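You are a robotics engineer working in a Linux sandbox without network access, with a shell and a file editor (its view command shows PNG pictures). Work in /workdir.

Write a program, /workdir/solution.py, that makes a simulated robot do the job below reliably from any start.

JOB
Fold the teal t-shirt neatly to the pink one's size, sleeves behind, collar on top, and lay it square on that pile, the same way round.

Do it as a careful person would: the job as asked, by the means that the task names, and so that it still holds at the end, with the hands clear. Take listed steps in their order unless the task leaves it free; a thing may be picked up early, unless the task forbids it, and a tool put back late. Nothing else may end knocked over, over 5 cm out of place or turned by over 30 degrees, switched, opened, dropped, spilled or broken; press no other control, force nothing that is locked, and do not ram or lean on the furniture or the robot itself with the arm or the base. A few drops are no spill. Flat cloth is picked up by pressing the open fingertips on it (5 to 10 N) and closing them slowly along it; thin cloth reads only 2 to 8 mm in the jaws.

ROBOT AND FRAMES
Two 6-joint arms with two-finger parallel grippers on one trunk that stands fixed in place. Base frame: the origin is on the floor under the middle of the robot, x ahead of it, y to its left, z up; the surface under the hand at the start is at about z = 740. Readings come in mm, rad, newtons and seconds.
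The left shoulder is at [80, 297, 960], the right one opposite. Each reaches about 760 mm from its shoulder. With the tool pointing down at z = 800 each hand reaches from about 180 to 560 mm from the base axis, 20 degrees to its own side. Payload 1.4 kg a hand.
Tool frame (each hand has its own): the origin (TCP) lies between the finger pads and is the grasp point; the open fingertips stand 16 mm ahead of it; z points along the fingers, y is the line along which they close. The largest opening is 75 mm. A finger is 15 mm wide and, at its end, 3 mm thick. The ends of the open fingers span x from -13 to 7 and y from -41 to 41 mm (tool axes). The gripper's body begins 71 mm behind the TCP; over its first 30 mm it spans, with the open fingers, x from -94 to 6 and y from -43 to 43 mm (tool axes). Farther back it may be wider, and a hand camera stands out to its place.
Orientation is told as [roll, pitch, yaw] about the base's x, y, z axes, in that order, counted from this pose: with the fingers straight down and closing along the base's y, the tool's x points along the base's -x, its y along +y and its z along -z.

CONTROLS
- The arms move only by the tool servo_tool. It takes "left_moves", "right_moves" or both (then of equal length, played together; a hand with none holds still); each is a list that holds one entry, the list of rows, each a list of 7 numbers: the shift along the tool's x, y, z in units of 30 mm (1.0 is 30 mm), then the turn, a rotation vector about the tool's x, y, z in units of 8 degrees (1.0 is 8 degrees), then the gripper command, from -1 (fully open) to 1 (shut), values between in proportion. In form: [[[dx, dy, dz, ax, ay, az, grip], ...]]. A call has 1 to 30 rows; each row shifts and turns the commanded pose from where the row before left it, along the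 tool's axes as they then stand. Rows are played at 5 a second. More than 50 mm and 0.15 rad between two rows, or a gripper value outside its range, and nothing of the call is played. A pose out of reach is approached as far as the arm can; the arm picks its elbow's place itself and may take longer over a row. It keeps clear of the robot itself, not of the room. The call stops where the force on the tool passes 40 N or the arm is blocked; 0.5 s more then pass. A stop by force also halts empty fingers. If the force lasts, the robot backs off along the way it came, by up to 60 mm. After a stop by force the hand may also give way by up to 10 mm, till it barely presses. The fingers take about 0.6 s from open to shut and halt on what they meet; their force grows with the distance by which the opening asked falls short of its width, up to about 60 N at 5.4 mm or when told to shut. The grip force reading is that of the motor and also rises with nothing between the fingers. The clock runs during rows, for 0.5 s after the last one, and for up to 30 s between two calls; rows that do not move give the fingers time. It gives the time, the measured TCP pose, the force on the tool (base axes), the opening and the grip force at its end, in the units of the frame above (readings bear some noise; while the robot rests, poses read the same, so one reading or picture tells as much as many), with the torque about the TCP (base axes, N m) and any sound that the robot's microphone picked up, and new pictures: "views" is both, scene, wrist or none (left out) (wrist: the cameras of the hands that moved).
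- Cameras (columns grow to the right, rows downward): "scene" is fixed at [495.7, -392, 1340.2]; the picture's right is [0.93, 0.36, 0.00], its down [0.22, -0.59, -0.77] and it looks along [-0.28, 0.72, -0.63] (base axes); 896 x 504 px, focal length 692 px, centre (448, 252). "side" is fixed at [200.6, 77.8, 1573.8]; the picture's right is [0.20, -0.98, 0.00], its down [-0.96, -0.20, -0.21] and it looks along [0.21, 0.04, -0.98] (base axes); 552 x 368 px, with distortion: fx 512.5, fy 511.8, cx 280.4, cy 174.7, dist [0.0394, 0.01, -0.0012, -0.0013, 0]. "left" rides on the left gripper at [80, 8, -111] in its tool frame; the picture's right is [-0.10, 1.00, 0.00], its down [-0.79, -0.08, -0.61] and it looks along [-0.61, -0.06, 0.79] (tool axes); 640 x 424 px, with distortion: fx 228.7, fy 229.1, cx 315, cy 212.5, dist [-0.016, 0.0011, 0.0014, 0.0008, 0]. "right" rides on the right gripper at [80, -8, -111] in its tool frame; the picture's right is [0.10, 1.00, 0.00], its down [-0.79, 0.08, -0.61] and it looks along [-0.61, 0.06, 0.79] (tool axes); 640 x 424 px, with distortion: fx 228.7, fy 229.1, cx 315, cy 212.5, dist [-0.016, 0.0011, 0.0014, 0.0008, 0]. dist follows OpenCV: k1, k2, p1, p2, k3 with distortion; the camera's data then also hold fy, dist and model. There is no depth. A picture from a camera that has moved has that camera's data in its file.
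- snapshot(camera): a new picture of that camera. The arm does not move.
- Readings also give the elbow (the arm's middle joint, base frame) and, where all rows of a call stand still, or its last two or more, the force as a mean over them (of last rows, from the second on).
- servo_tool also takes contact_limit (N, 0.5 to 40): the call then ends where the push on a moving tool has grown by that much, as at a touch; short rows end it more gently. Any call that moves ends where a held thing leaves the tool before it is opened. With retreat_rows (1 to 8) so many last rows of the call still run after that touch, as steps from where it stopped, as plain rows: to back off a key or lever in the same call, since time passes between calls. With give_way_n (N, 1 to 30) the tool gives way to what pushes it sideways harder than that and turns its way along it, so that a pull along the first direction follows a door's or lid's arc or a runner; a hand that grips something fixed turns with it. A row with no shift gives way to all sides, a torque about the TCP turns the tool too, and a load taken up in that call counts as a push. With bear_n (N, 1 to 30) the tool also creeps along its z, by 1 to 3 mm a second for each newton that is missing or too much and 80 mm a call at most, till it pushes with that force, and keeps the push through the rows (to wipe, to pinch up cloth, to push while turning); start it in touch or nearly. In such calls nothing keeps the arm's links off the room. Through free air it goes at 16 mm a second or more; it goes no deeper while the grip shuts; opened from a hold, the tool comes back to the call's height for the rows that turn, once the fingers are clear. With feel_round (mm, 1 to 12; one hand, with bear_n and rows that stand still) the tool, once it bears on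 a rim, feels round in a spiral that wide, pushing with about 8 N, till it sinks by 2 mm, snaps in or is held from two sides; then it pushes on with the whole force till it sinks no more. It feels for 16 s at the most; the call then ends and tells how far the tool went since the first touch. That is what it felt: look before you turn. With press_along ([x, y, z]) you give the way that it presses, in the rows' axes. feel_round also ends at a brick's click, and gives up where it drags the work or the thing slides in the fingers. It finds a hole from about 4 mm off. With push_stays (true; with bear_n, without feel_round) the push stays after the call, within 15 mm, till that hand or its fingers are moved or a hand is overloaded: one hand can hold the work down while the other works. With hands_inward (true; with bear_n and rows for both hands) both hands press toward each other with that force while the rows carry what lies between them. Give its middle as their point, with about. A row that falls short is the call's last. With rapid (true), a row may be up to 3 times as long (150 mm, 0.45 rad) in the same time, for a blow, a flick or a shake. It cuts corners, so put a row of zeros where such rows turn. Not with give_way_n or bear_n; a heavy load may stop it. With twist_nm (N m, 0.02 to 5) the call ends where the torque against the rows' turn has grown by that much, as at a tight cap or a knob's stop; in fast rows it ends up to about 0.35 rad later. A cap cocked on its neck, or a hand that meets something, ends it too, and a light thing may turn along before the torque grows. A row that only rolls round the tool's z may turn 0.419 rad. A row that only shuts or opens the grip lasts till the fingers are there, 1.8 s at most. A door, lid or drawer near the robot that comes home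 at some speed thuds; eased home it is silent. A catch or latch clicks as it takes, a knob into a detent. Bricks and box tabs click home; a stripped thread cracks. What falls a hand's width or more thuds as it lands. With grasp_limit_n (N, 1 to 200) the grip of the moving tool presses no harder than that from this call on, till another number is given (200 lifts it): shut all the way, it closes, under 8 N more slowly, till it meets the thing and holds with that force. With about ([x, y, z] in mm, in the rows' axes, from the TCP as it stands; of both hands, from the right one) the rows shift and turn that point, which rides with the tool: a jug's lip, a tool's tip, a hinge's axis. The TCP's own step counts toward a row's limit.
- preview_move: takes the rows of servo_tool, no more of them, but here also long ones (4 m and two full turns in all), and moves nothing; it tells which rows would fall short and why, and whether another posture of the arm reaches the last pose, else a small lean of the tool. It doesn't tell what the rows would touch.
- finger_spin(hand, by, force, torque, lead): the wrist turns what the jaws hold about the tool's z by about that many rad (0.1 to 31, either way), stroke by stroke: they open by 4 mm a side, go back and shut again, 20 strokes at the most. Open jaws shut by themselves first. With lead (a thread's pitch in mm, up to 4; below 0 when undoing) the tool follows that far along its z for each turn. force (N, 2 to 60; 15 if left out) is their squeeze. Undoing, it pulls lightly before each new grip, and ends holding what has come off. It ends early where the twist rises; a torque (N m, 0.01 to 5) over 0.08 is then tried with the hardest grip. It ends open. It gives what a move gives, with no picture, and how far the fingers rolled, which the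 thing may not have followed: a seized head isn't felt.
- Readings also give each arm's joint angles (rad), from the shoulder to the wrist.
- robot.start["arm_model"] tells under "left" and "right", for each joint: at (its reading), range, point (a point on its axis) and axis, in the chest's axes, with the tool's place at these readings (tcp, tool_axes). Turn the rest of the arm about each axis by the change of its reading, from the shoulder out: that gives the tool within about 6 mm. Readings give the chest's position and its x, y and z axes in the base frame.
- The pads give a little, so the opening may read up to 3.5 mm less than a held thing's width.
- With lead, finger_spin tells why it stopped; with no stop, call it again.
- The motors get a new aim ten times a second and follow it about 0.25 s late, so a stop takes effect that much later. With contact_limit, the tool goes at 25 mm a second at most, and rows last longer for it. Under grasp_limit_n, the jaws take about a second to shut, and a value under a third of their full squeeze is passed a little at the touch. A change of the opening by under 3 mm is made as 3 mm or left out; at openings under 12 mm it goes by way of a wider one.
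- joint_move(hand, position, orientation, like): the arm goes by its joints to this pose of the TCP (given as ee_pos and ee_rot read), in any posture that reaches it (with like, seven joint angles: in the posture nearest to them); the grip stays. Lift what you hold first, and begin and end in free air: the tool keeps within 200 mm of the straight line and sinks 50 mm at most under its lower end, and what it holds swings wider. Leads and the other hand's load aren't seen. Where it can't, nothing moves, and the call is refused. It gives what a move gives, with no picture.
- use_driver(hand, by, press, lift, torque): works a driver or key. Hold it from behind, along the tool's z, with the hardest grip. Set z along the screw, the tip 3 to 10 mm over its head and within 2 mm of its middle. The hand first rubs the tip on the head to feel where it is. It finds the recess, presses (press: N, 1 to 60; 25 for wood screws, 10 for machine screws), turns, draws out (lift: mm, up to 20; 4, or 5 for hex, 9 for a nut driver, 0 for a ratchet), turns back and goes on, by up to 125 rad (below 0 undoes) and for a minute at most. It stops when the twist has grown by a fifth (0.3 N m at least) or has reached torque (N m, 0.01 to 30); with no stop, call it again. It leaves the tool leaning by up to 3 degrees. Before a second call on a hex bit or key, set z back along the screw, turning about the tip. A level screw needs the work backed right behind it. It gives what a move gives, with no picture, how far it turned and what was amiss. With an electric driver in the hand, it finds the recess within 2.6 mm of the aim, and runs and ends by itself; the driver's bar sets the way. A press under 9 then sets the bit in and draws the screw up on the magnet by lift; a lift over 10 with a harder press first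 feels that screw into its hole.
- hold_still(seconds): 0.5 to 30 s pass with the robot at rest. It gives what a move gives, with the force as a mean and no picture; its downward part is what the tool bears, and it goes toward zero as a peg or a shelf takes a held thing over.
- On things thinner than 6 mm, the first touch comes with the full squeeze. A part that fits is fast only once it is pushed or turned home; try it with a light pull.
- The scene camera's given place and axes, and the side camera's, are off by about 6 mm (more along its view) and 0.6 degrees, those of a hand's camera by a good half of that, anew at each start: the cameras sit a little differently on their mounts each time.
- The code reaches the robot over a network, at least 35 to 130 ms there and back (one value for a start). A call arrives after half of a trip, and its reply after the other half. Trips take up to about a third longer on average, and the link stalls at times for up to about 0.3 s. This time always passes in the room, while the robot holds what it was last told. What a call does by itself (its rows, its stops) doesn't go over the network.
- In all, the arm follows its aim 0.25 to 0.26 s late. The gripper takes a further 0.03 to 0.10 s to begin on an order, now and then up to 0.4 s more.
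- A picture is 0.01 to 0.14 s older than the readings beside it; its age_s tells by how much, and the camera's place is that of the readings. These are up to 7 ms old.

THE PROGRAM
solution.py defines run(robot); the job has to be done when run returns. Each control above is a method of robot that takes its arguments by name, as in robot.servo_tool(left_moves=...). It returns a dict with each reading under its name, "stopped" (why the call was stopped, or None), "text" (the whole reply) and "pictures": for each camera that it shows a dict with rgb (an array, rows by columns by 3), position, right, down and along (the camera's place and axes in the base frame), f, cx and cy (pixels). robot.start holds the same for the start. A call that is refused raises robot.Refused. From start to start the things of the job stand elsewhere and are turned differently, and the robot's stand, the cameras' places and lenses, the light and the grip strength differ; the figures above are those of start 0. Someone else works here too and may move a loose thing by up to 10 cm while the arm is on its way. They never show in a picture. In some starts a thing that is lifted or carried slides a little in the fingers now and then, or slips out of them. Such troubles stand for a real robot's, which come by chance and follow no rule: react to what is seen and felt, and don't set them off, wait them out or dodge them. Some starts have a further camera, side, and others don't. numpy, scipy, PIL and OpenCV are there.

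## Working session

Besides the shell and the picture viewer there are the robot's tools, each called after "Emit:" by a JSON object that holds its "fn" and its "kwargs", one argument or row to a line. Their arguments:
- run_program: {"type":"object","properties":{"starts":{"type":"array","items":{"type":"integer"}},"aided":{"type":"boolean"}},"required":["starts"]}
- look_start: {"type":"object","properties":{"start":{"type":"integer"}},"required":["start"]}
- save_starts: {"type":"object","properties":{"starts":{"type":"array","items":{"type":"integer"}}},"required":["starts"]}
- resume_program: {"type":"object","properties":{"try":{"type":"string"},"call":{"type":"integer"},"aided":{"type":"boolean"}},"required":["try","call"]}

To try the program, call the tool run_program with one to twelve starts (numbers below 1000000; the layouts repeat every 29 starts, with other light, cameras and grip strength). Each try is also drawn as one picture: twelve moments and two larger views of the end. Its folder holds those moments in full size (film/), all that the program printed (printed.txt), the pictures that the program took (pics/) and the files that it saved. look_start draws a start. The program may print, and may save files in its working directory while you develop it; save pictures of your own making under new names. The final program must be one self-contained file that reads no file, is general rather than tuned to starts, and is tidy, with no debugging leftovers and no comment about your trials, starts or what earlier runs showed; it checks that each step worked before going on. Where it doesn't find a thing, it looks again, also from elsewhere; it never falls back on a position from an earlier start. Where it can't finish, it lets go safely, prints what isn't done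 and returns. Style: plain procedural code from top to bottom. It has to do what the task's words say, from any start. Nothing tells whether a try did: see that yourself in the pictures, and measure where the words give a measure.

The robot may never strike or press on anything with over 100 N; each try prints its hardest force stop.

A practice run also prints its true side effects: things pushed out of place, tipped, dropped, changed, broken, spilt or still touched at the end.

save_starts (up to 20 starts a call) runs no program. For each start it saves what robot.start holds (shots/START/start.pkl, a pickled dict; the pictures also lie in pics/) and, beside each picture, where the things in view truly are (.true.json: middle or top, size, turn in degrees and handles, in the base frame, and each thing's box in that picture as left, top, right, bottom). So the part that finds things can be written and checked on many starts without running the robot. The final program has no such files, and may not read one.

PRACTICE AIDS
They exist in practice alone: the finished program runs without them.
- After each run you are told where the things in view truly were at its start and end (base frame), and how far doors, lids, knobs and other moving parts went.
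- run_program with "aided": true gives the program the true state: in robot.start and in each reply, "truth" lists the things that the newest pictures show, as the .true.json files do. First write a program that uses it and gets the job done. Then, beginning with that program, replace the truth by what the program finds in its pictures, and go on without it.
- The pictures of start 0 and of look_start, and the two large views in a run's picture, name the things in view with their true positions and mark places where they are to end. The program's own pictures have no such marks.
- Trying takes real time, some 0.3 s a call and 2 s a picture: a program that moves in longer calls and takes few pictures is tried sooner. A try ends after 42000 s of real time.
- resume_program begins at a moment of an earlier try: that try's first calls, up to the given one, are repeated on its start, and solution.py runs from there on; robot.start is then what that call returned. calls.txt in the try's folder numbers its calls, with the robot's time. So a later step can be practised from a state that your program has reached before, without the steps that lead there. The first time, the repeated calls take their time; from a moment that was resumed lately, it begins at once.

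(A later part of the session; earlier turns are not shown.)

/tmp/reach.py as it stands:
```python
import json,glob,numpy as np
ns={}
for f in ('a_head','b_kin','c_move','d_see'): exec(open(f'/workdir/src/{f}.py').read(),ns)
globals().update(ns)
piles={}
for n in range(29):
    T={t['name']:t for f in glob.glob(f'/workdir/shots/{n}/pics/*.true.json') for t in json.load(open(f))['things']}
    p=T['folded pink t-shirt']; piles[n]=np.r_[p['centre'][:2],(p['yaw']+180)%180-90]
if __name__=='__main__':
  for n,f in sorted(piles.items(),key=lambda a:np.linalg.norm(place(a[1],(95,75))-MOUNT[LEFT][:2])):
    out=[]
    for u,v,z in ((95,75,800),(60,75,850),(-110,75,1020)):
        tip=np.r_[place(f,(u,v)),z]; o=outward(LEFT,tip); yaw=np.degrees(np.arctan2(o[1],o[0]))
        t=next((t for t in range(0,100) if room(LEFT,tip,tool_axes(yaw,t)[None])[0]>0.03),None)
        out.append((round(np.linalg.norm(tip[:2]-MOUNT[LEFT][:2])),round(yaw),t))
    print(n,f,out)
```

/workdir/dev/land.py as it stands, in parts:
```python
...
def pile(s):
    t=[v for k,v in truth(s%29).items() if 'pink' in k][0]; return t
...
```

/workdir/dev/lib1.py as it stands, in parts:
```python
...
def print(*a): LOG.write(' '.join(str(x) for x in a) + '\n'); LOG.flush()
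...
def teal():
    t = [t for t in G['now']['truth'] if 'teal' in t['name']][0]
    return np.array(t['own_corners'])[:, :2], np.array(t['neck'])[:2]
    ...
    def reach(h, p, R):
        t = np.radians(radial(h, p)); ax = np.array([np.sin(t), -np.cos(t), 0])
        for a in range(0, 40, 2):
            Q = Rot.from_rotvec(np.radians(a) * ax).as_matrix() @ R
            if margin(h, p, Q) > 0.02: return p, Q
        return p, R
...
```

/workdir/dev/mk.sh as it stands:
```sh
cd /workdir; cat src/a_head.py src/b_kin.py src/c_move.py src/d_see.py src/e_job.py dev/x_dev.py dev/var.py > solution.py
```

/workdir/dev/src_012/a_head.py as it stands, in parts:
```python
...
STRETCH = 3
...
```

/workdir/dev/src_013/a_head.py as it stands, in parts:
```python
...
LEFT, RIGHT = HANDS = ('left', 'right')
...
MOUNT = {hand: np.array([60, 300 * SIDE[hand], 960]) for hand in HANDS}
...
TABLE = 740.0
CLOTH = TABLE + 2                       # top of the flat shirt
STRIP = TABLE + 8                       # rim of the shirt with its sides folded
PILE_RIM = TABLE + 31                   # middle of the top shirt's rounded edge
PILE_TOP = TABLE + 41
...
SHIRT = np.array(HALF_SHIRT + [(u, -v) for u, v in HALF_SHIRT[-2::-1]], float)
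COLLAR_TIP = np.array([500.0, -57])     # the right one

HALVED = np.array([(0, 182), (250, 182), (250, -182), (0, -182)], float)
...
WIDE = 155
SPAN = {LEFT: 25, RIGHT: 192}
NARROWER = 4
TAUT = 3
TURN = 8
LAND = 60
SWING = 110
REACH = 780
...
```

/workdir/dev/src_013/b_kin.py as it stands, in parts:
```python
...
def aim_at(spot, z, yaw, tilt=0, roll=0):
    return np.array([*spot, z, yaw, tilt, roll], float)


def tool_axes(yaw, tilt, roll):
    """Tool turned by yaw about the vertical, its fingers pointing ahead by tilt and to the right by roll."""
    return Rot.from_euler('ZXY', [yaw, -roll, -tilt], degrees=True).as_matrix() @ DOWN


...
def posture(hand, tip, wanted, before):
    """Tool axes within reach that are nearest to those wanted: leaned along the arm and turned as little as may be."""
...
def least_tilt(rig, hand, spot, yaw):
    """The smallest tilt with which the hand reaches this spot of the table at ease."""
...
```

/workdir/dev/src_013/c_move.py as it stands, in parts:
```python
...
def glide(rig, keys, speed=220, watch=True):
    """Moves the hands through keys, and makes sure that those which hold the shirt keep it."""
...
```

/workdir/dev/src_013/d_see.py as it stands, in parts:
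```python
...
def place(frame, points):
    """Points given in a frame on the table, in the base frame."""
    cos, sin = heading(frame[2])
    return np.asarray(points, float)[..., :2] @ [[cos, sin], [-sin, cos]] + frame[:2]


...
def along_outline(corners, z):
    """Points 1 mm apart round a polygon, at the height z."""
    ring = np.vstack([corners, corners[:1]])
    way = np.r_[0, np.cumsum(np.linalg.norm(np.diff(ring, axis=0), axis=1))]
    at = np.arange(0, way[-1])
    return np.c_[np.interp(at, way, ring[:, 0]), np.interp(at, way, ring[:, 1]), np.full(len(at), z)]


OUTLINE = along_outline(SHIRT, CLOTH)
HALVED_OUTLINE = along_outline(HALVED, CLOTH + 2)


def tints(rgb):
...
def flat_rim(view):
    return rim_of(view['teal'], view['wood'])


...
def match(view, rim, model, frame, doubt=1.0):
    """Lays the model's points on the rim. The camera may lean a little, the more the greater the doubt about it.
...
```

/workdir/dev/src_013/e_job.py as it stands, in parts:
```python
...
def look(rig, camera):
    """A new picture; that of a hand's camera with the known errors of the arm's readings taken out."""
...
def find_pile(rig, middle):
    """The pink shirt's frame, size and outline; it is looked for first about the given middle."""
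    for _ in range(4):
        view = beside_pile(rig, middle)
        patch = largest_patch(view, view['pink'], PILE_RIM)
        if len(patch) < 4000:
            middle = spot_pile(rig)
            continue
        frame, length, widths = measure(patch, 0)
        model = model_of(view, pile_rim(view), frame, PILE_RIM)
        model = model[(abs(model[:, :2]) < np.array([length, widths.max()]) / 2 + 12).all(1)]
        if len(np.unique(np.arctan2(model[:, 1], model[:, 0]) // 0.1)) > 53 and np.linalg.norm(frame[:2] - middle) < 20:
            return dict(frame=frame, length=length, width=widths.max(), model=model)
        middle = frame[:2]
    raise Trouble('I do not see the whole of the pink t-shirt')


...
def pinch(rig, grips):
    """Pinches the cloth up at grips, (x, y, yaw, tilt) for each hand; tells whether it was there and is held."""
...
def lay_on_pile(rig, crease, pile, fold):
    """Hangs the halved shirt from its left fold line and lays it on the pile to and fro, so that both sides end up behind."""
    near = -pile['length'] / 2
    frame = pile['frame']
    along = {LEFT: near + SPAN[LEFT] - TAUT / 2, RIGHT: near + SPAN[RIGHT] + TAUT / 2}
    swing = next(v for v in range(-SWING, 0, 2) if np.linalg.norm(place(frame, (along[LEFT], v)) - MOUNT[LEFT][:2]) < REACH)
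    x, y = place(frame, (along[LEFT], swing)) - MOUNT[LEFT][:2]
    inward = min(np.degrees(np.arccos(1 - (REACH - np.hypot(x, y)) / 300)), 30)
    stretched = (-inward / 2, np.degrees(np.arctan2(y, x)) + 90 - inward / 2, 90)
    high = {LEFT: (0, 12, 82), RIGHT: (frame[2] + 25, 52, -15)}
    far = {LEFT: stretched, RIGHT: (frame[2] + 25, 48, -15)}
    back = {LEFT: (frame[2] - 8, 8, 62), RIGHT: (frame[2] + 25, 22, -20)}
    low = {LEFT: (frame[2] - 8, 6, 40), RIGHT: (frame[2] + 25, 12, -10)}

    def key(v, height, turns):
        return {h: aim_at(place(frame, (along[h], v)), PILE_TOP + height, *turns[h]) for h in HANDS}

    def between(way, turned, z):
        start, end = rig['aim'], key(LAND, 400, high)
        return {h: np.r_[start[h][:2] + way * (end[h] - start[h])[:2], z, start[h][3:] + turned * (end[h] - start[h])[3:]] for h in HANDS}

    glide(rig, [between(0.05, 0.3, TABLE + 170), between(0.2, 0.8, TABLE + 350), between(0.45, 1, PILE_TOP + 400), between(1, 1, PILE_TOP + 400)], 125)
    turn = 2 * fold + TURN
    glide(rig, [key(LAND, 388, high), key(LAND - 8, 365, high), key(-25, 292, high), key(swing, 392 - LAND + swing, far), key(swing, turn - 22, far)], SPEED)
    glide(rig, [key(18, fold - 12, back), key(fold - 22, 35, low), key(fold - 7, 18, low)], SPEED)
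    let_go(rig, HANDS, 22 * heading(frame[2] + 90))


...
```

```bash
cd /workdir; cat dev/dry3.py; python3 /tmp/reach.py | cut -c1-40; for s in 4 8 9 11 13 17 18 20 23 25 27 28; do grep -E "lay_on_pile  |lay_on_pile/let_go/set" runs/013_start$s/log.txt | sed 's/.*t=[0-9.]* \(.\) \[\([^]]*\)\].*/\2/' | python3 -c "
import sys,numpy as np
a=np.array([l.split() for l in sys.stdin],float); print($s,np.linalg.norm(a[1::2]-a[::2],axis=1).round())"; done
```

```text
"""Dry run with drawn pictures: code paths, row limits, reach, rough clearance."""
import sys, os, pickle, json, traceback, numpy as np, cv2
from scipy.spatial.transform import Rotation as Rot
os.environ['DRY']=sys.argv[1]
ns={}; exec(open('/workdir/solution.py').read(), ns)
k={}
for f in ('base','kin','clear'): exec(open(f'/workdir/dev/{f}.py').read(),k)
place,SHIRT=ns['place'],ns['SHIRT']
def col(t,g): return tuple(float(x) for x in ((g+6)*np.exp([t[0],0,t[1]])-6))
def rect(a,b): return np.array([(-a,-b),(a,-b),(a,b),(-a,b)],float)
class Fake:
    class Refused(Exception): pass
    def __init__(s,n):
        s.start=pickle.load(open(f'/workdir/shots/{n}/start.pkl','rb')); T={t['name']:t for t in json.load(open(f'/workdir/shots/{n}/pics/000_scene.true.json'))['things']+json.load(open(f'/workdir/shots/{n}/pics/000_right.true.json'))['things']}
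        t=T['teal t-shirt']; oc=np.array(t['own_corners'])[:,:2]; o=(oc[0]+oc[1])/2; u=np.array(t['neck'][:2])-o
        s.teal=(place(np.r_[o,np.degrees(np.arctan2(u[1],u[0]))],SHIRT),742); p=T['folded pink t-shirt']; s.pile=np.r_[p['centre'][:2],(p['yaw']+90+90)%180-90]
        s.wall=s.teal[0][:,1].max()+10; s.r=dict(s.start); s.r['text']=''; s.mount={}; s.worst={}
        for h in ('left','right'):
            c=s.start['pictures'][h]; p,R=k['pose'](s.start,h); s.mount[h]=(R.T@(np.array(c['position'])-p),np.array([c['right'],c['down'],c['along']])@R)
        s.start['pictures']={c:s.draw(c) for c in s.start['pictures']}
    def draw(s,camera):
        c=dict(s.start['pictures'][camera]); c['dist']=[0]*5
        if camera in s.mount:
            p,R=k['pose'](s.r,camera); c['position']=p+R@s.mount[camera][0]; c['right'],c['down'],c['along']=s.mount[camera][1]@R.T
        A=np.array([c['right'],c['down'],c['along']]); H,W=c['rgb'].shape[:2]; im=np.zeros((H,W,3),np.uint8); im[:]=col((.18,-.3),140)
        yy,xx=np.mgrid[:H,:W]; rays=np.dstack([(xx-c['cx'])/c['f'],(yy-c['cy'])/c.get('fy',c['f']),np.ones((H,W))])@A
        for (poly,z),t in sorted((((place(s.pile,rect(122,107.5)),771),(.25,.06)),(s.teal,(-.57,-.02))),key=lambda a:a[0][1]):
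            P=np.array(c['position'])+rays*((z-c['position'][2])/np.minimum(rays[...,2:],-1e-3)); m=np.zeros((1600,2000),np.uint8); cv2.fillPoly(m,[((poly+[0,1000])[:,::-1]).round().astype(np.int32)],1)
            im[m[np.clip(P[...,0].round(),0,1599).astype(int),np.clip(P[...,1].round()+1000,0,1999).astype(int)]>0]=col(t,130)
        c['rgb']=im; return c
    def snapshot(s,camera):
        return dict(s.r,pictures={camera:s.draw(camera)})
    def preview_move(s,**kw): return dict(text='')
    def hold_still(s,**kw): return s.r
    def servo_tool(s,**kw):
        r=dict(s.r); st=ns['stage'](); P={}; json.dumps(kw); n=len((kw.get('left_moves') or kw.get('right_moves'))[0]); assert 0<n<=30
        for h in('left','right'):
            p,R=k['pose'](r,h); P[h]=[(p,R)]*n
            if h+'_moves' not in kw: continue
            rows=np.array(kw[h+'_moves'][0]); assert len(rows)==n; P[h]=[]
            for row in rows:
                assert np.linalg.norm(row[:3])*30<=50 and np.linalg.norm(row[3:6])*np.radians(8)<=0.15, (st,row)
                p=p+R@row[:3]*30; R=R@Rot.from_rotvec(row[3:6]*np.radians(8)).as_matrix(); P[h].append((p,R))
            if 'bear_n' in kw: p[2]=742-16*R[2,2]
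            r[h+'_ee_pos']=p.tolist(); r[h+'_ee_rot']=Rot.from_matrix(R@k['R0']).as_euler('xyz').tolist(); r[h+'_grip_width']=max(2.5,(1-row[6])*37.5)
        hands=[h for h in P if h+'_moves' in kw]
        g=[k['arm_gap'](a,b) for a,b in zip(P['left'],P['right'])]; m={h[0]:round(float(min(k['margin'](h,*x) for x in P[h])),2) for h in hands}; b={h[0]:round(min(k['body_gap'](h,*x) for x in P[h])) for h in hands}
        w=max(k['wall_y']('left',*x) for x in P['left']); lean={h[0]:round(np.degrees(np.arccos(np.clip(-P[h][-1][1][2,2],-1,1)))) for h in hands}
        bad=min(g)<25 or min(m.values())<-0.01 or min(b.values())<0 or w>s.wall
        if bad or len(sys.argv)>2: print(sys.argv[1],'%-28s rows %d gap %.0f@%d'%(st,n,min(g),np.argmin(g)),'margin',m,'body',b,'wall %.0f'%w,'lean',lean,'<<<' if bad else '')
        fr=sys._getframe()
        loc={}
        while fr: loc.setdefault(fr.f_code.co_name,fr.f_locals); fr=fr.f_back
        if st.startswith('halve'): s.teal=(place(loc['halve']['crease'],ns['HALVED']),744)
        if st.startswith('lay_on_pile/let_go'): s.teal=(place(s.pile,rect(122,107)),792)
        r['clock']+=n*0.2+0.6; r['pictures']={}; s.r=r; return r
f=Fake(int(sys.argv[1])%29); ns['run'](f); print(sys.argv[1],'time %.0f'%f.r['clock'])
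4 [163. 167. 163. 174.]
8 [165. 170. 177. 181.]
9 [167. 171. 166. 173.]
11 [153. 157. 166. 181.]
13 [168. 170. 175. 179.]
17 [163. 164. 169. 173.]
18 [164. 168. 167. 178.]
20 [162. 171. 172. 170.]
23 [163. 171. 168. 171.]
25 [164. 167. 169. 178.]
27 [151. 155. 165. 187.]
28 [165. 167. 171. 180.]Traceback (most recent call last):
  File "/tmp/reach.py", line 14, in <module>
    t=next((t for t in range(0,100) if room(LEFT,tip,tool_axes(yaw,t)[None])[0]>0.03),None)
  File "/tmp/reach.py", line 14, in <genexpr>
    t=next((t for t in range(0,100) if room(LEFT,tip,tool_axes(yaw,t)[None])[0]>0.03),None)
                                                     ~~~~~~~~~^^^^^^^
TypeError: tool_axes() missing 1 required positional argument: 'roll'
```

```bash
cd /workdir; python3 - <<'EOF'
import re
def sub(f,a,b):
    s=open(f).read(); assert s.count(a)==1,(f,a); open(f,'w').write(s.replace(a,b))
sub('src/a_head.py',"""COLLAR_TIP = np.array([500.0, -57])     # the right one
""","")
sub('src/a_head.py',"STRIP = TABLE + 8                       # rim of the shirt with its sides folded\n","")
sub('src/a_head.py',"SPAN = {LEFT: 25, RIGHT: 192}","NECK = 231\nSPAN = {LEFT: 25, RIGHT: 195}\nSTRETCH = 2\nASKEW = 0\nAHEAD = 6")
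sub('src/a_head.py',"LAND = 60\nSWING = 110","LAND = 85\nSWING = 90")
sub('src/d_see.py',"HALVED_OUTLINE = along_outline(HALVED, CLOTH + 2)\n","HALVED_OUTLINE = along_outline(HALVED, CLOTH + 2)\nCOLLAR = OUTLINE[OUTLINE[:, 0] > 475] + [-484, 0, 4]\n")
sub('src/e_job.py',"""    for _ in range(4):
        spot, yaw = place(crease, (SPAN[RIGHT] - 3, fold)), crease[2] + 25
        tilt = least_tilt(rig, RIGHT, spot, yaw)
        glide(rig, [{RIGHT: aim_at(spot - (0, 120), TABLE + 170, yaw, tilt)}, {RIGHT: aim_at(spot - (0, 10), TABLE + 110, yaw, tilt)}])
        view = look(rig, RIGHT)
        match(view, flat_rim(view), HALVED_OUTLINE, crease)
        if pinch(rig, {RIGHT: (*spot, yaw, tilt)}):
            return crease
""","""    neck, yaw = np.r_[place(crease, (NECK - 8, 23)), crease[2] - 2], crease[2] + 25
    spot = place(neck, (SPAN[RIGHT] - NECK, fold))
    tilt = least_tilt(rig, RIGHT, spot, yaw)
    glide(rig, [{RIGHT: aim_at(spot - (0, 120), TABLE + 170, yaw, tilt)}])
    for _ in range(4):
        glide(rig, [{RIGHT: aim_at(spot - (0, 45), TABLE + 110, yaw, tilt)}])
        view = look(rig, RIGHT)
        found, _, met = match(view, flat_rim(view), COLLAR, neck, 0.3)
        spot = place(np.r_[found[:2], crease[2]], (SPAN[RIGHT] - NECK, fold + ASKEW))
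        if met > 0.4 and pinch(rig, {RIGHT: (*spot, yaw, tilt)}):
            return crease
""")
sub('src/e_job.py',"""    near = -pile['length'] / 2
""","""    near = -pile['length'] / 2 + AHEAD
""")
sub('src/e_job.py',"near + SPAN[LEFT] - TAUT / 2, RIGHT: near + SPAN[RIGHT] + TAUT / 2","near + SPAN[LEFT] - STRETCH / 2, RIGHT: near + SPAN[RIGHT] + STRETCH / 2")
EOF
cat > dev/var.py <<'EOF'
VAR = {8: dict(), 4: dict(), 27: dict(STRETCH=-8), 11: dict(STRETCH=-8), 13: dict(), 17: dict(ASKEW=8),
       12: dict(SWING=76), 16: dict(SWING=76, STRETCH=-8), 0: dict(ASKEW=8), 22: dict(LAND=100), 7: dict(LAND=100), 19: dict(LAND=70)}
EOF
bash dev/mk.sh; mkdir -p /tmp/dry; sed -i "s/s.teal=(place(loc\['halve'\]\['crease'\],ns\['HALVED'\]),744)/s.teal=(place(loc['halve']['crease'],np.array([(0,182)]+[(u-253,v) for u,v in SHIRT if u>253]+[(0,-182)])),744)/" dev/dry3.py
python3 - <<'EOF'
s=open('/workdir/dev/dry3.py').read()
s=s.replace("        if st.startswith('lay_on_pile/let_go')","        if st=='take_side' and hands==['left']: s.teal=(s.teal[0]+[-8,20],744)\n        if st.startswith('lay_on_pile/let_go')")
open('/workdir/dev/dry3.py','w').write(s)
EOF
cd /tmp/dry; nproc; for s in 12 16 0 22 7 19 1 2 26 21 10 24; do (mkdir -p $s; cd $s; python3 /workdir/dev/dry3.py $s > out.txt 2>&1) & done; wait; for s in 12 16 0 22 7 19 1 2 26 21 10 24; do cat $s/out.txt; done
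```

```text
2
beyond the far, left, near and right edge: [ 2. -2.  0.  2.]
12 time 76
beyond the far, left, near and right edge: [ 2. -1. -0.  3.]
16 time 76
beyond the far, left, near and right edge: [ 2. -2.  0.  2.]
0 time 76
22 lay_on_pile                  rows 15 gap 20@8 margin {'l': 0.15, 'r': 0.29} body {'l': 38, 'r': 99} wall 270 lean {'l': 88, 'r': 50} <<<
beyond the far, left, near and right edge: [ 2. -1. -0.  3.]
22 time 76
beyond the far, left, near and right edge: [ 2. -1. -1.  3.]
7 time 76
beyond the far, left, near and right edge: [ 3. -1.  0.  2.]
19 time 76
1 lay_on_pile                  rows 14 gap 12@7 margin {'l': 0.14, 'r': 0.32} body {'l': 20, 'r': 99} wall 256 lean {'l': 88, 'r': 50} <<<
beyond the far, left, near and right edge: [ 2. -2. -0.  2.]
1 time 76
beyond the far, left, near and right edge: [ 2. -2. -0.  2.]
2 time 76
26 lay_on_pile                  rows 14 gap 16@9 margin {'l': 0.07, 'r': 0.16} body {'l': 53, 'r': 99} wall 240 lean {'l': 90, 'r': 50} <<<
beyond the far, left, near and right edge: [ 2. -2.  0.  2.]
26 time 76
beyond the far, left, near and right edge: [ 2. -3. -0.  2.]
21 time 76
beyond the far, left, near and right edge: [ 1. -1.  0.  3.]
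10 time 76
beyond the far, left, near and right edge: [ 1. -1. -0.  2.]
24 time 77
```

```bash
cd /workdir; cat dev/clear.py; python3 - <<'EOF'
exec(open('/tmp/reach.py').read().split("if __name__")[0])
for n,f in piles.items(): print(n,f.round().astype(int).tolist(),end='; ')
EOF
```

```text
# rough clearance model fitted to preview_move replies (dev only)
def _frames(h,p,R):
    q=ik(h,p,R)
    if q is None: return None,None
    e=np.array([np.cos(q[0]),np.sin(q[0]),0]); up=np.array([0,0,1.]); d=lambda a: e*np.sin(a)+up*np.cos(a)
    S=np.array([60,300*SIDE[h],960.])+20*e; E=S+264*d(q[1]); W=E+252.3*d(q[1]+q[2]-0.24); pitch=q[1]+q[2]+q[3]
    V=W+74*d(pitch); b=d(pitch-np.pi/2); E2=E+60*d(q[1]+q[2]-np.pi/2)
    lin=lambda a,b,n:[a+(b-a)*t for t in np.linspace(0,1,n)]
    T=lambda x,y,z:p+R@np.array([x,y*SIDE[h],z])
    g=[lin(S,E,6),lin(E2,W,7),lin(W,V,3),[V+b*40],[V+b*65],lin(T(-44,0,-166),T(-44,0,-110),3),
       [T(-75,20,-85),T(-75,-20,-85)],[T(-10,25,-85),T(-10,-25,-85)],[T(80,8,-111)],[T(20,8,-115),T(50,8,-113)],[T(0,0,0),T(-10,0,-30)],[T(-40,0,-60)]]
    return np.array([x for a in g for x in a]),np.array([i for i,a in enumerate(g) for x in a])
_RA=np.array([48.9,52.1,36,35,34.1,32,18,20.5,10,15.8,8,14.8]); _RP=np.array([45,40,40,35,30,40,30.7,22.4,6,6.9,30,22.4])
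def arm_gap(l,r):
    a,G=_frames('left',*l); b,_=_frames('right',*r)
    if a is None or b is None: return -99
    return (np.linalg.norm(a[:,None]-b[None],axis=2)-_RA[G][:,None]-_RA[G][None]).min()
def body_gap(h,p,R):
    P,G=_frames(h,p,R)
    if P is None: return -99
    d=np.stack([P[:,0]-181.4,P[:,2]-865],-1); box=np.linalg.norm(np.maximum(d,0),axis=-1)+np.minimum(d.max(-1),0)-_RP[G]
    mount=np.where(P[:,2]<1000,np.hypot(P[:,0]-60,np.abs(P[:,1])-300)-70-_RP[G],99)
    return min(box[G>1].min(),mount[G>1].min())
def wall_y(h,p,R):
    P,G=_frames(h,p,R)
    return 999 if P is None else (P[:,1]+np.maximum(_RA,22)[G])[G>0].max()
0 [334, -323, 0]; 1 [324, -346, 0]; 2 [348, -340, 4]; 3 [388, -301, -10]; 4 [391, -301, -7]; 5 [339, -323, -10]; 6 [360, -296, -10]; 7 [391, -349, 1]; 8 [404, -269, -2]; 9 [391, -296, -12]; 10 [405, -330, 8]; 11 [379, -293, 2]; 12 [310, -289, 0]; 13 [500, -288, 6]; 14 [374, -306, 9]; 15 [359, -287, -7]; 16 [312, -311, 0]; 17 [433, -314, -11]; 18 [388, -283, 5]; 19 [335, -276, -10]; 20 [441, -340, 4]; 21 [396, -340, 12]; 22 [335, -330, 9]; 23 [420, -300, 3]; 24 [334, -294, -5]; 25 [442, -330, -7]; 26 [360, -336, 14]; 27 [463, -305, 1]; 28 [460, -272, -1]; 
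```

```bash
cd /workdir; cat > /tmp/g1.py <<'EOF'
exec(open('/tmp/reach.py').read().split("if __name__")[0])
k={}
for f in ('base','kin','clear'): exec(open(f'/workdir/dev/{f}.py').read(),k)
names='upper fore wrist b40 b65 neck back front cam arm tip mid'.split()
def pose(h,aim):
    ax=tool_axes(*aim[3:]); ax=posture(h,aim[:3],ax,ax); return aim[:3]-16*ax[:,2],ax
def gap(l,r):
    a,G=k['_frames']('left',*pose(LEFT,l)); b,_=k['_frames']('right',*pose(RIGHT,r))
    D=np.linalg.norm(a[:,None]-b[None],axis=2)-k['_RA'][G][:,None]-k['_RA'][G][None]; i,j=np.unravel_index(D.argmin(),D.shape); return '%3.0f %s-%s'%(D.min(),names[G[i]],names[G[j]])
for SW in (90,76):
  for n in (1,22,26,2,0,16,12,21):
    f=piles[n]; near=-118+6; al={LEFT:near+24,RIGHT:near+196}
    swing=next(v for v in range(-SW,0,2) if np.linalg.norm(place(f,(al[LEFT],v))-MOUNT[LEFT][:2])<780)
    x,y=place(f,(al[LEFT],swing))-MOUNT[LEFT][:2]; inward=min(np.degrees(np.arccos(1-(780-np.hypot(x,y))/300)),30)
    st=(-inward/2,np.degrees(np.arctan2(y,x))+90-inward/2,90)
    print(SW,n,swing,np.round(st),[gap(aim_at(place(f,(al[LEFT],swing)),781+z,*st),aim_at(place(f,(al[RIGHT],swing)),781+z,f[2]+25,48,-15)) for z in (260,220,194)])
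EOF
python3 /tmp/g1.py
```

```text
90 1 -90 [-11.   2.  90.] [' 17 cam-upper', ' 20 cam-upper', ' 25 cam-upper']
90 22 -90 [-11.   5.  90.] [' 22 cam-upper', ' 31 cam-upper', ' 40 cam-upper']
90 26 -88 [-2. 16. 90.] ['  3 cam-upper', ' 35 cam-upper', ' 42 cam-upper']
90 2 -90 [-9.  6. 90.] [' 20 cam-upper', ' 30 cam-upper', ' 39 cam-upper']
90 0 -90 [-15.  -0.  90.] [' 48 cam-upper', ' 50 cam-upper', ' 53 cam-upper']
90 16 -90 [-15.  -2.  90.] [' 62 cam-upper', ' 62 cam-upper', ' 63 cam-upper']
90 12 -90 [-15.  -2.  90.] [' 72 cam-upper', ' 72 cam-upper', ' 71 cam-upper']
90 21 -76 [-2. 18. 90.] [' 17 cam-upper', ' 48 cam-upper', ' 61 cam-upper']
76 1 -76 [-14.  -1.  90.] [' 36 cam-upper', ' 38 cam-upper', ' 41 cam-upper']
76 22 -76 [-14.   2.  90.] [' 42 cam-upper', ' 48 cam-upper', ' 55 cam-upper']
76 26 -76 [-8.  9. 90.] [' 23 cam-upper', ' 41 cam-upper', ' 49 cam-upper']
76 2 -76 [-13.   3.  90.] [' 41 cam-upper', ' 47 cam-upper', ' 55 cam-upper']
76 0 -76 [-15.  -0.  90.] [' 55 cam-upper', ' 76 cam-upper', ' 78 cam-upper']
76 16 -76 [-15.  -2.  90.] [' 69 cam-upper', ' 69 cam-upper', ' 68 cam-upper']
76 12 -76 [-15.  -1.  90.] [' 78 back-front', ' 78 back-front', ' 78 cam-upper']
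76 21 -76 [-2. 18. 90.] [' 17 cam-upper', ' 48 cam-upper', ' 61 cam-upper']
```

```bash
cd /workdir; cat > dev/var.py <<'EOF'
VAR = {8: dict(), 4: dict(), 27: dict(STRETCH=-8), 11: dict(STRETCH=-8), 13: dict(SWING=76), 17: dict(ASKEW=8),
       12: dict(SWING=76), 1: dict(SWING=60), 0: dict(ASKEW=8, SWING=76), 22: dict(LAND=100, SWING=76), 7: dict(LAND=100), 26: dict(SWING=60)}
EOF
bash dev/mk.sh; cd /tmp/dry; for s in 22 1 26; do (cd $s; python3 /workdir/dev/dry3.py $s > out.txt 2>&1) & done; wait; cat 22/out.txt 1/out.txt 26/out.txt
```

```text
22 lay_on_pile                  rows 14 gap 23@8 margin {'l': 0.15, 'r': 0.29} body {'l': 51, 'r': 99} wall 270 lean {'l': 88, 'r': 50} <<<
beyond the far, left, near and right edge: [ 2. -1. -0.  3.]
22 time 76
1 lay_on_pile                  rows 14 gap 12@7 margin {'l': 0.32, 'r': 0.32} body {'l': 40, 'r': 99} wall 256 lean {'l': 88, 'r': 50} <<<
beyond the far, left, near and right edge: [ 2. -2. -0.  2.]
1 time 76
beyond the far, left, near and right edge: [ 2. -2.  0.  2.]
26 time 76
```

Emit:
{"fn": "run_program", "kwargs": {
  "starts": [8,4,27,11,13,17,12,1,0,22,7,26],
  "aided": true
}}

```text
start 8: the program ran to its end; ended at 106 s after 66 calls; force stops 0; side effects: none; picture: runs/014_start8/film.png
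truly, at the start (base frame, mm): teal t-shirt middle [506.0, 202.0, 742.0], its own corners (two of the hem, then the upper outer ends) [[248.0, 386.0, 742.0], [245.0, 22.0, 743.0], [630.0, -74.0, 743.0], [635.0, 475.0, 743.0]], the middle of its top edge [730.0, 200.0, 742.0], 100% lying open; folded pink t-shirt middle [404.0, -269.0, 771.0], turned -92.0 degrees; folded grey t-shirt middle [401.0, -268.0, 750.0], turned -94.0 degrees
truly, at the end (base frame, mm): teal t-shirt middle [381.0, -267.0, 798.0], its own corners (two of the hem, then the upper outer ends) [[513.0, -204.0, 783.0], [446.0, -265.0, 783.0], [350.0, -239.0, 782.0], [445.0, -258.0, 787.0]], the middle of its top edge [496.0, -279.0, 789.0], 27% lying open; white card box right side middle [262.0, -573.0, 741.0], turned to 0.0 degrees (shut 90.0, open 0.0); white card box right front ear middle [262.0, -482.0, 741.0], turned to 0.0 degrees (shut 90.0, open 0.0); white card box right back ear middle [262.0, -663.0, 741.0], turned to 0.0 degrees (shut 90.0, open 0.0); white card box middle [363.0, -573.0, 741.0], turned 180.0 degrees; white card box front wall middle [363.0, -483.0, 741.0], turned to -0.0 degrees (shut 90.0, open 0.0); white card box wall top middle [363.0, -460.0, 741.0], turned to 0.0 degrees (shut 90.0, open 0.0); white card box inner wall middle [363.0, -438.0, 741.0], turned to 0.0 degrees (shut 90.0, open 0.0); white card box back wall middle [363.0, -664.0, 741.0], turned to -0.0 degrees (shut 90.0, open 0.0); white card box right lid wing middle [272.0, -752.0, 741.0], turned to 0.0 degrees (shut 90.0, open 0.0); white card box left side middle [463.0, -573.0, 741.0], turned to 0.0 degrees (shut 90.0, open 0.0); white card box left front ear middle [463.0, -482.0,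 741.0], turned to 0.0 degrees (shut 90.0, open 0.0); white card box lid middle [363.0, -750.0, 741.0], turned to 0.0 degrees (shut 90.0, open 0.0); white card box left back ear middle [463.0, -663.0, 741.0], turned to 0.0 degrees (shut 90.0, open 0.0); folded pink t-shirt middle [404.0, -269.0, 771.0], turned -92.0 degrees; blue tin middle [533.0, -560.0, 748.0], turned -90.0 degrees
truly, parts that move: white card box inner wall turns from 90 (shut) to 0 (open) degrees: 0 at the start, 0 to 0 on the way, 0 at the end; white card box front wall turns from 90 (shut) to 0 (open) degrees: -0 at the start, -0 to -0 on the way, -0 at the end; white card box left front ear turns from 90 (shut) to 0 (open) degrees: 0 at the start, 0 to 0 on the way, 0 at the end; white card box wall top turns from 90 (shut) to 0 (open) degrees: 0 at the start, 0 to 0 on the way, 0 at the end; white card box right front ear turns from 90 (shut) to 0 (open) degrees: 0 at the start, 0 to 0 on the way, 0 at the end; white card box right side turns from 90 (shut) to 0 (open) degrees: 0 at the start, 0 to 0 on the way, 0 at the end; white card box left side turns from 90 (shut) to 0 (open) degrees: 0 at the start, 0 to 0 on the way, 0 at the end; white card box back wall turns from 90 (shut) to 0 (open) degrees: -0 at the start, -0 to -0 on the way, -0 at the end
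beyond the far, left, near and right edge: [-4. 10. -1. 23.]

start 4: the program ran to its end; ended at 100 s after 64 calls; force stops 0; side effects: none; picture: runs/014_start4/film.png
truly, at the start (base frame, mm): teal t-shirt middle [441.0, 136.0, 742.0], its own corners (two of the hem, then the upper outer ends) [[180.0, 316.0, 742.0], [183.0, -49.0, 743.0], [571.0, -137.0, 742.0], [565.0, 412.0, 742.0]], the middle of its top edge [665.0, 138.0, 742.0], 100% lying open; folded pink t-shirt middle [391.0, -301.0, 771.0], turned -97.0 degrees; folded grey t-shirt middle [389.0, -304.0, 750.0], turned -100.0 degrees
truly, at the end (base frame, mm): teal t-shirt middle [369.0, -317.0, 794.0], its own corners (two of the hem, then the upper outer ends) [[500.0, -286.0, 783.0], [439.0, -324.0, 783.0], [336.0, -315.0, 782.0], [407.0, -329.0, 785.0]], the middle of its top edge [489.0, -330.0, 786.0], 28% lying open; white card box right front ear middle [212.0, -532.0, 741.0], turned to 0.0 degrees (shut 90.0, open 0.0); white card box right side middle [212.0, -623.0, 741.0], turned to 0.0 degrees (shut 90.0, open 0.0); white card box front wall middle [313.0, -533.0, 741.0], turned to -0.0 degrees (shut 90.0, open 0.0); white card box wall top middle [313.0, -510.0, 741.0], turned to 0.0 degrees (shut 90.0, open 0.0); white card box middle [313.0, -623.0, 741.0], turned 180.0 degrees; white card box inner wall middle [313.0, -488.0, 741.0], turned to 0.0 degrees (shut 90.0, open 0.0); white card box right back ear middle [212.0, -713.0, 741.0], turned to 0.0 degrees (shut 90.0, open 0.0); white card box back wall middle [313.0, -714.0, 741.0], turned to -0.0 degrees (shut 90.0, open 0.0); white card box left front ear middle [413.0, -532.0, 741.0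], turned to 0.0 degrees (shut 90.0, open 0.0); white card box left side middle [413.0, -623.0, 741.0], turned to 0.0 degrees (shut 90.0, open 0.0); white card box right lid wing middle [222.0, -802.0, 741.0], turned to 0.0 degrees (shut 90.0, open 0.0); white card box left back ear middle [413.0, -713.0, 741.0], turned to 0.0 degrees (shut 90.0, open 0.0); white card box lid middle [313.0, -800.0, 741.0], turned to 0.0 degrees (shut 90.0, open 0.0); brown heat tape middle [483.0, -520.0, 748.0], turned -90.0 degrees; blue tin middle [483.0, -610.0, 748.0], turned -90.0 degrees
truly, parts that move: white card box inner wall turns from 90 (shut) to 0 (open) degrees: 0 at the start, 0 to 0 on the way, 0 at the end; white card box wall top turns from 90 (shut) to 0 (open) degrees: 0 at the start, 0 to 0 on the way, 0 at the end; white card box front wall turns from 90 (shut) to 0 (open) degrees: -0 at the start, -0 to -0 on the way, -0 at the end; white card box left front ear turns from 90 (shut) to 0 (open) degrees: 0 at the start, 0 to 0 on the way, 0 at the end; white card box right front ear turns from 90 (shut) to 0 (open) degrees: 0 at the start, 0 to 0 on the way, 0 at the end; white card box right side turns from 90 (shut) to 0 (open) degrees: 0 at the start, 0 to 0 on the way, 0 at the end; white card box back wall turns from 90 (shut) to 0 (open) degrees: -0 at the start, -0 to -0 on the way, -0 at the end; white card box right back ear turns from 90 (shut) to 0 (open) degrees: 0 at the start, 0 to 0 on the way, 0 at the end
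beyond the far, left, near and right edge: [ 1. -7. -4. 23.]

start 27: the program ran to its end; ended at 110 s after 66 calls; force stops 0; side effects: none; picture: runs/014_start27/film.png
truly, at the start (base frame, mm): teal t-shirt middle [545.0, 167.0, 742.0], its own corners (two of the hem, then the upper outer ends) [[285.0, 349.0, 742.0], [285.0, -15.0, 743.0], [672.0, -108.0, 742.0], [672.0, 441.0, 743.0]], the middle of its top edge [769.0, 167.0, 742.0], 100% lying open; folded pink t-shirt middle [463.0, -305.0, 771.0], turned -89.0 degrees; folded grey t-shirt middle [460.0, -301.0, 750.0], turned -92.0 degrees
truly, at the end (base frame, mm): teal t-shirt middle [439.0, -321.0, 792.0], its own corners (two of the hem, then the upper outer ends) [[564.0, -214.0, 783.0], [460.0, -328.0, 783.0], [400.0, -346.0, 782.0], [485.0, -320.0, 782.0]], the middle of its top edge [562.0, -315.0, 788.0], 27% lying open; white card box right side middle [312.0, -573.0, 742.0], turned to -0.0 degrees (shut 90.0, open 0.0); white card box right front ear middle [312.0, -482.0, 741.0], turned to -0.0 degrees (shut 90.0, open 0.0); white card box right back ear middle [312.0, -663.0, 742.0], turned to -0.0 degrees (shut 90.0, open 0.0); white card box middle [413.0, -573.0, 742.0], turned 180.0 degrees; white card box front wall middle [413.0, -483.0, 741.0], turned to -0.0 degrees (shut 90.0, open 0.0); white card box wall top middle [413.0, -460.0, 741.0], turned to 0.0 degrees (shut 90.0, open 0.0); white card box inner wall middle [413.0, -438.0, 741.0], turned to 0.0 degrees (shut 90.0, open 0.0); white card box back wall middle [413.0, -664.0, 741.0], turned to -0.0 degrees (shut 90.0, open 0.0); white card box right lid wing middle [322.0, -752.0, 741.0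], turned to 0.0 degrees (shut 90.0, open 0.0); white card box lid middle [413.0, -750.0, 741.0], turned to 0.0 degrees (shut 90.0, open 0.0); white card box left side middle [513.0, -574.0, 742.0], turned to -0.0 degrees (shut 90.0, open 0.0); white card box left front ear middle [513.0, -482.0, 741.0], turned to -0.0 degrees (shut 90.0, open 0.0); white card box left back ear middle [513.0, -663.0, 742.0], turned to -0.0 degrees (shut 90.0, open 0.0); folded pink t-shirt middle [465.0, -294.0, 771.0], turned -83.0 degrees; folded grey t-shirt middle [461.0, -298.0, 750.0], turned -90.0 degrees
truly, parts that move: white card box inner wall turns from 90 (shut) to 0 (open) degrees: 0 at the start, 0 to 0 on the way, 0 at the end; white card box left front ear turns from 90 (shut) to 0 (open) degrees: 0 at the start, 0 to 0 on the way, -0 at the end; white card box wall top turns from 90 (shut) to 0 (open) degrees: 0 at the start, 0 to 0 on the way, 0 at the end; white card box right front ear turns from 90 (shut) to 0 (open) degrees: 0 at the start, 0 to 0 on the way, -0 at the end; white card box front wall turns from 90 (shut) to 0 (open) degrees: -0 at the start, -0 to -0 on the way, -0 at the end; white card box right side turns from 90 (shut) to 0 (open) degrees: 0 at the start, 0 to 0 on the way, -0 at the end; white card box left back ear turns from 90 (shut) to 0 (open) degrees: 0 at the start, 0 to 0 on the way, -0 at the end; white card box back wall turns from 90 (shut) to 0 (open) degrees: -0 at the start, -0 to -0 on the way, -0 at the end
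beyond the far, left, near and right edge: [-4.  0. -3. 36.]

start 11: the program ran to its end; ended at 103 s after 64 calls; force stops 0; side effects: none; picture: runs/014_start11/film.png
truly, at the start (base frame, mm): teal t-shirt middle [462.0, 153.0, 742.0], its own corners (two of the hem, then the upper outer ends) [[204.0, 337.0, 742.0], [201.0, -27.0, 743.0], [586.0, -123.0, 743.0], [591.0, 426.0, 743.0]], the middle of its top edge [686.0, 151.0, 742.0], 100% lying open; folded pink t-shirt middle [379.0, -293.0, 771.0], turned -88.0 degrees; folded grey t-shirt middle [377.0, -288.0, 750.0], turned -90.0 degrees
truly, at the end (base frame, mm): teal t-shirt middle [359.0, -296.0, 794.0], its own corners (two of the hem, then the upper outer ends) [[485.0, -213.0, 783.0], [428.0, -294.0, 783.0], [324.0, -300.0, 782.0], [433.0, -254.0, 782.0]], the middle of its top edge [473.0, -287.0, 787.0], 30% lying open; white card box right front ear middle [262.0, -532.0, 741.0], turned to 0.0 degrees (shut 90.0, open 0.0); white card box right side middle [262.0, -623.0, 741.0], turned to 0.0 degrees (shut 90.0, open 0.0); white card box front wall middle [363.0, -533.0, 741.0], turned to -0.0 degrees (shut 90.0, open 0.0); white card box wall top middle [363.0, -510.0, 741.0], turned to 0.0 degrees (shut 90.0, open 0.0); white card box inner wall middle [363.0, -488.0, 741.0], turned to 0.0 degrees (shut 90.0, open 0.0); white card box middle [363.0, -623.0, 741.0], turned 180.0 degrees; white card box right back ear middle [262.0, -713.0, 741.0], turned to 0.0 degrees (shut 90.0, open 0.0); white card box left front ear middle [463.0, -532.0, 741.0], turned to 0.0 degrees (shut 90.0, open 0.0); white card box back wall middle [363.0, -714.0, 741.0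], turned to -0.0 degrees (shut 90.0, open 0.0); white card box left side middle [463.0, -623.0, 741.0], turned to 0.0 degrees (shut 90.0, open 0.0); folded pink t-shirt middle [379.0, -293.0, 771.0], turned -88.0 degrees; folded grey t-shirt middle [377.0, -288.0, 750.0], turned -90.0 degrees; white card box right lid wing middle [272.0, -802.0, 741.0], turned to 0.0 degrees (shut 90.0, open 0.0); brown heat tape middle [533.0, -520.0, 748.0], turned -90.0 degrees; white card box left back ear middle [463.0, -713.0, 741.0], turned to 0.0 degrees (shut 90.0, open 0.0)
truly, parts that move: white card box inner wall turns from 90 (shut) to 0 (open) degrees: 0 at the start, 0 to 0 on the way, 0 at the end; white card box left front ear turns from 90 (shut) to 0 (open) degrees: 0 at the start, 0 to 0 on the way, 0 at the end; white card box wall top turns from 90 (shut) to 0 (open) degrees: 0 at the start, 0 to 0 on the way, 0 at the end; white card box front wall turns from 90 (shut) to 0 (open) degrees: -0 at the start, -0 to -0 on the way, -0 at the end; white card box right front ear turns from 90 (shut) to 0 (open) degrees: 0 at the start, 0 to 0 on the way, 0 at the end; white card box right side turns from 90 (shut) to 0 (open) degrees: 0 at the start, 0 to 0 on the way, 0 at the end; white card box right back ear turns from 90 (shut) to 0 (open) degrees: 0 at the start, 0 to 0 on the way, 0 at the end; white card box back wall turns from 90 (shut) to 0 (open) degrees: -0 at the start, -0 to -0 on the way, -0 at the end
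beyond the far, left, near and right edge: [-5. 18. 19. 23.]

start 13: the program ran to its end; ended at 98 s after 64 calls; force stops 0; side effects: none; picture: runs/014_start13/film.png
truly, at the start (base frame, mm): teal t-shirt middle [473.0, 185.0, 742.0], its own corners (two of the hem, then the upper outer ends) [[210.0, 363.0, 742.0], [217.0, -2.0, 743.0], [605.0, -87.0, 743.0], [595.0, 462.0, 743.0]], the middle of its top edge [697.0, 189.0, 742.0], 100% lying open; folded pink t-shirt middle [500.0, -288.0, 771.0], turned -84.0 degrees; folded grey t-shirt middle [500.0, -281.0, 750.0], turned -86.0 degrees
truly, at the end (base frame, mm): teal t-shirt middle [476.0, -296.0, 797.0], its own corners (two of the hem, then the upper outer ends) [[594.0, -198.0, 783.0], [546.0, -277.0, 783.0], [453.0, -266.0, 782.0], [526.0, -312.0, 792.0]], the middle of its top edge [589.0, -289.0, 788.0], 26% lying open; white card box right side middle [262.0, -573.0, 741.0], turned to 0.0 degrees (shut 90.0, open 0.0); white card box right front ear middle [263.0, -482.0, 741.0], turned to 0.0 degrees (shut 90.0, open 0.0); white card box middle [363.0, -573.0, 741.0], turned -180.0 degrees; white card box right back ear middle [263.0, -663.0, 741.0], turned to 0.0 degrees (shut 90.0, open 0.0); white card box front wall middle [363.0, -483.0, 741.0], turned to -0.0 degrees (shut 90.0, open 0.0); white card box wall top middle [363.0, -460.0, 741.0], turned to 0.0 degrees (shut 90.0, open 0.0); white card box inner wall middle [363.0, -438.0, 741.0], turned to 0.0 degrees (shut 90.0, open 0.0); white card box back wall middle [363.0, -664.0, 741.0], turned to -0.0 degrees (shut 90.0, open 0.0); white card box right lid wing middle [272.0, -752.0, 741.0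], turned to 0.0 degrees (shut 90.0, open 0.0); white card box left side middle [464.0, -573.0, 741.0], turned to 0.0 degrees (shut 90.0, open 0.0); white card box left front ear middle [463.0, -482.0, 741.0], turned to 0.0 degrees (shut 90.0, open 0.0); white card box lid middle [363.0, -750.0, 741.0], turned to 0.0 degrees (shut 90.0, open 0.0); white card box left back ear middle [463.0, -663.0, 741.0], turned to 0.0 degrees (shut 90.0, open 0.0); blue tin middle [533.0, -560.0, 748.0], turned -90.0 degrees; brown heat tape middle [533.0, -470.0, 748.0], turned -90.0 degrees
truly, parts that move: white card box inner wall turns from 90 (shut) to 0 (open) degrees: 0 at the start, 0 to 0 on the way, 0 at the end; white card box wall top turns from 90 (shut) to 0 (open) degrees: 0 at the start, 0 to 0 on the way, 0 at the end; white card box right front ear turns from 90 (shut) to 0 (open) degrees: 0 at the start, 0 to 0 on the way, 0 at the end; white card box front wall turns from 90 (shut) to 0 (open) degrees: -0 at the start, -0 to -0 on the way, -0 at the end; white card box right side turns from 90 (shut) to 0 (open) degrees: 0 at the start, 0 to 0 on the way, 0 at the end; white card box left front ear turns from 90 (shut) to 0 (open) degrees: 0 at the start, 0 to 0 on the way, 0 at the end; white card box left side turns from 90 (shut) to 0 (open) degrees: 0 at the start, 0 to 0 on the way, 0 at the end; white card box left back ear turns from 90 (shut) to 0 (open) degrees: 0 at the start, 0 to 0 on the way, 0 at the end
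beyond the far, left, near and right edge: [-14.   3.   3.  27.]

start 17: the program ran to its end; ended at 98 s after 64 calls; force stops 0; side effects: none; picture: runs/014_start17/film.png
truly, at the start (base frame, mm): teal t-shirt middle [473.0, 132.0, 742.0], its own corners (two of the hem, then the upper outer ends) [[218.0, 320.0, 742.0], [209.0, -45.0, 743.0], [594.0, -146.0, 743.0], [606.0, 403.0, 743.0]], the middle of its top edge [697.0, 126.0, 742.0], 100% lying open; folded pink t-shirt middle [433.0, -314.0, 771.0], turned -101.0 degrees; folded grey t-shirt middle [431.0, -316.0, 750.0], turned -104.0 degrees
truly, at the end (base frame, mm): teal t-shirt middle [417.0, -301.0, 798.0], its own corners (two of the hem, then the upper outer ends) [[555.0, -234.0, 773.0], [488.0, -289.0, 783.0], [402.0, -261.0, 782.0], [457.0, -331.0, 789.0]], the middle of its top edge [527.0, -333.0, 788.0], 25% lying open; white card box right front ear middle [212.0, -532.0, 741.0], turned to 0.0 degrees (shut 90.0, open 0.0); white card box wall top middle [313.0, -510.0, 741.0], turned to 0.0 degrees (shut 90.0, open 0.0); white card box front wall middle [313.0, -533.0, 741.0], turned to -0.0 degrees (shut 90.0, open 0.0); white card box inner wall middle [313.0, -488.0, 741.0], turned to 0.0 degrees (shut 90.0, open 0.0); white card box right side middle [212.0, -623.0, 741.0], turned to 0.0 degrees (shut 90.0, open 0.0); white card box middle [313.0, -623.0, 741.0], turned 180.0 degrees; white card box left front ear middle [413.0, -532.0, 741.0], turned to 0.0 degrees (shut 90.0, open 0.0); white card box right back ear middle [212.0, -713.0, 741.0], turned to 0.0 degrees (shut 90.0, open 0.0); white card box left side middle [413.0, -623.0,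 741.0], turned to 0.0 degrees (shut 90.0, open 0.0); white card box back wall middle [313.0, -714.0, 741.0], turned to -0.0 degrees (shut 90.0, open 0.0); brown heat tape middle [483.0, -520.0, 748.0], turned -90.0 degrees; folded pink t-shirt middle [433.0, -314.0, 771.0], turned -101.0 degrees; blue tin middle [483.0, -610.0, 748.0], turned -90.0 degrees; white card box left back ear middle [413.0, -713.0, 741.0], turned to 0.0 degrees (shut 90.0, open 0.0); folded grey t-shirt middle [431.0, -316.0, 750.0], turned -104.0 degrees
truly, parts that move: white card box inner wall turns from 90 (shut) to 0 (open) degrees: 0 at the start, 0 to 0 on the way, 0 at the end; white card box wall top turns from 90 (shut) to 0 (open) degrees: 0 at the start, 0 to 0 on the way, 0 at the end; white card box front wall turns from 90 (shut) to 0 (open) degrees: -0 at the start, -0 to -0 on the way, -0 at the end; white card box left front ear turns from 90 (shut) to 0 (open) degrees: 0 at the start, 0 to 0 on the way, 0 at the end; white card box right front ear turns from 90 (shut) to 0 (open) degrees: 0 at the start, 0 to 0 on the way, 0 at the end; white card box left side turns from 90 (shut) to 0 (open) degrees: 0 at the start, 0 to 0 on the way, 0 at the end; white card box left back ear turns from 90 (shut) to 0 (open) degrees: 0 at the start, 0 to 0 on the way, 0 at the end; white card box back wall turns from 90 (shut) to 0 (open) degrees: -0 at the start, -0 to -0 on the way, -0 at the end
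beyond the far, left, near and right edge: [-2. 16. -2.  8.]

start 12: the program ran to its end; ended at 99 s after 66 calls; force stops 0; side effects: none; picture: runs/014_start12/film.png
truly, at the start (base frame, mm): teal t-shirt middle [447.0, 95.0, 742.0], its own corners (two of the hem, then the upper outer ends) [[187.0, 277.0, 742.0], [187.0, -87.0, 743.0], [574.0, -179.0, 743.0], [574.0, 369.0, 743.0]], the middle of its top edge [671.0, 95.0, 742.0], 100% lying open; folded pink t-shirt middle [310.0, -289.0, 771.0], turned -90.0 degrees; folded grey t-shirt middle [308.0, -287.0, 750.0], turned -93.0 degrees
truly, at the end (base frame, mm): teal t-shirt middle [309.0, -299.0, 793.0], its own corners (two of the hem, then the upper outer ends) [[429.0, -246.0, 782.0], [418.0, -335.0, 783.0], [330.0, -274.0, 783.0], [328.0, -330.0, 796.0]], the middle of its top edge [422.0, -281.0, 789.0], 29% lying open; white card box right front ear middle [213.0, -532.0, 741.0], turned to 0.0 degrees (shut 90.0, open 0.0); white card box right side middle [212.0, -623.0, 741.0], turned to 0.0 degrees (shut 90.0, open 0.0); white card box front wall middle [313.0, -533.0, 741.0], turned to -0.0 degrees (shut 90.0, open 0.0); white card box wall top middle [313.0, -510.0, 741.0], turned to 0.0 degrees (shut 90.0, open 0.0); white card box inner wall middle [313.0, -488.0, 741.0], turned to 0.0 degrees (shut 90.0, open 0.0); white card box middle [313.0, -623.0, 741.0], turned -180.0 degrees; white card box right back ear middle [213.0, -713.0, 741.0], turned to 0.0 degrees (shut 90.0, open 0.0); white card box back wall middle [313.0, -714.0, 741.0], turned to -0.0 degrees (shut 90.0, open 0.0); white card box left front ear middle [413.0, -532.0, 741.0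], turned to 0.0 degrees (shut 90.0, open 0.0); white card box left side middle [414.0, -623.0, 741.0], turned to 0.0 degrees (shut 90.0, open 0.0); white card box right lid wing middle [222.0, -802.0, 741.0], turned to 0.0 degrees (shut 90.0, open 0.0); folded pink t-shirt middle [310.0, -290.0, 771.0], turned -90.0 degrees; white card box left back ear middle [413.0, -713.0, 741.0], turned to 0.0 degrees (shut 90.0, open 0.0); white card box lid middle [313.0, -800.0, 741.0], turned to 0.0 degrees (shut 90.0, open 0.0); brown heat tape middle [483.0, -520.0, 748.0], turned -90.0 degrees
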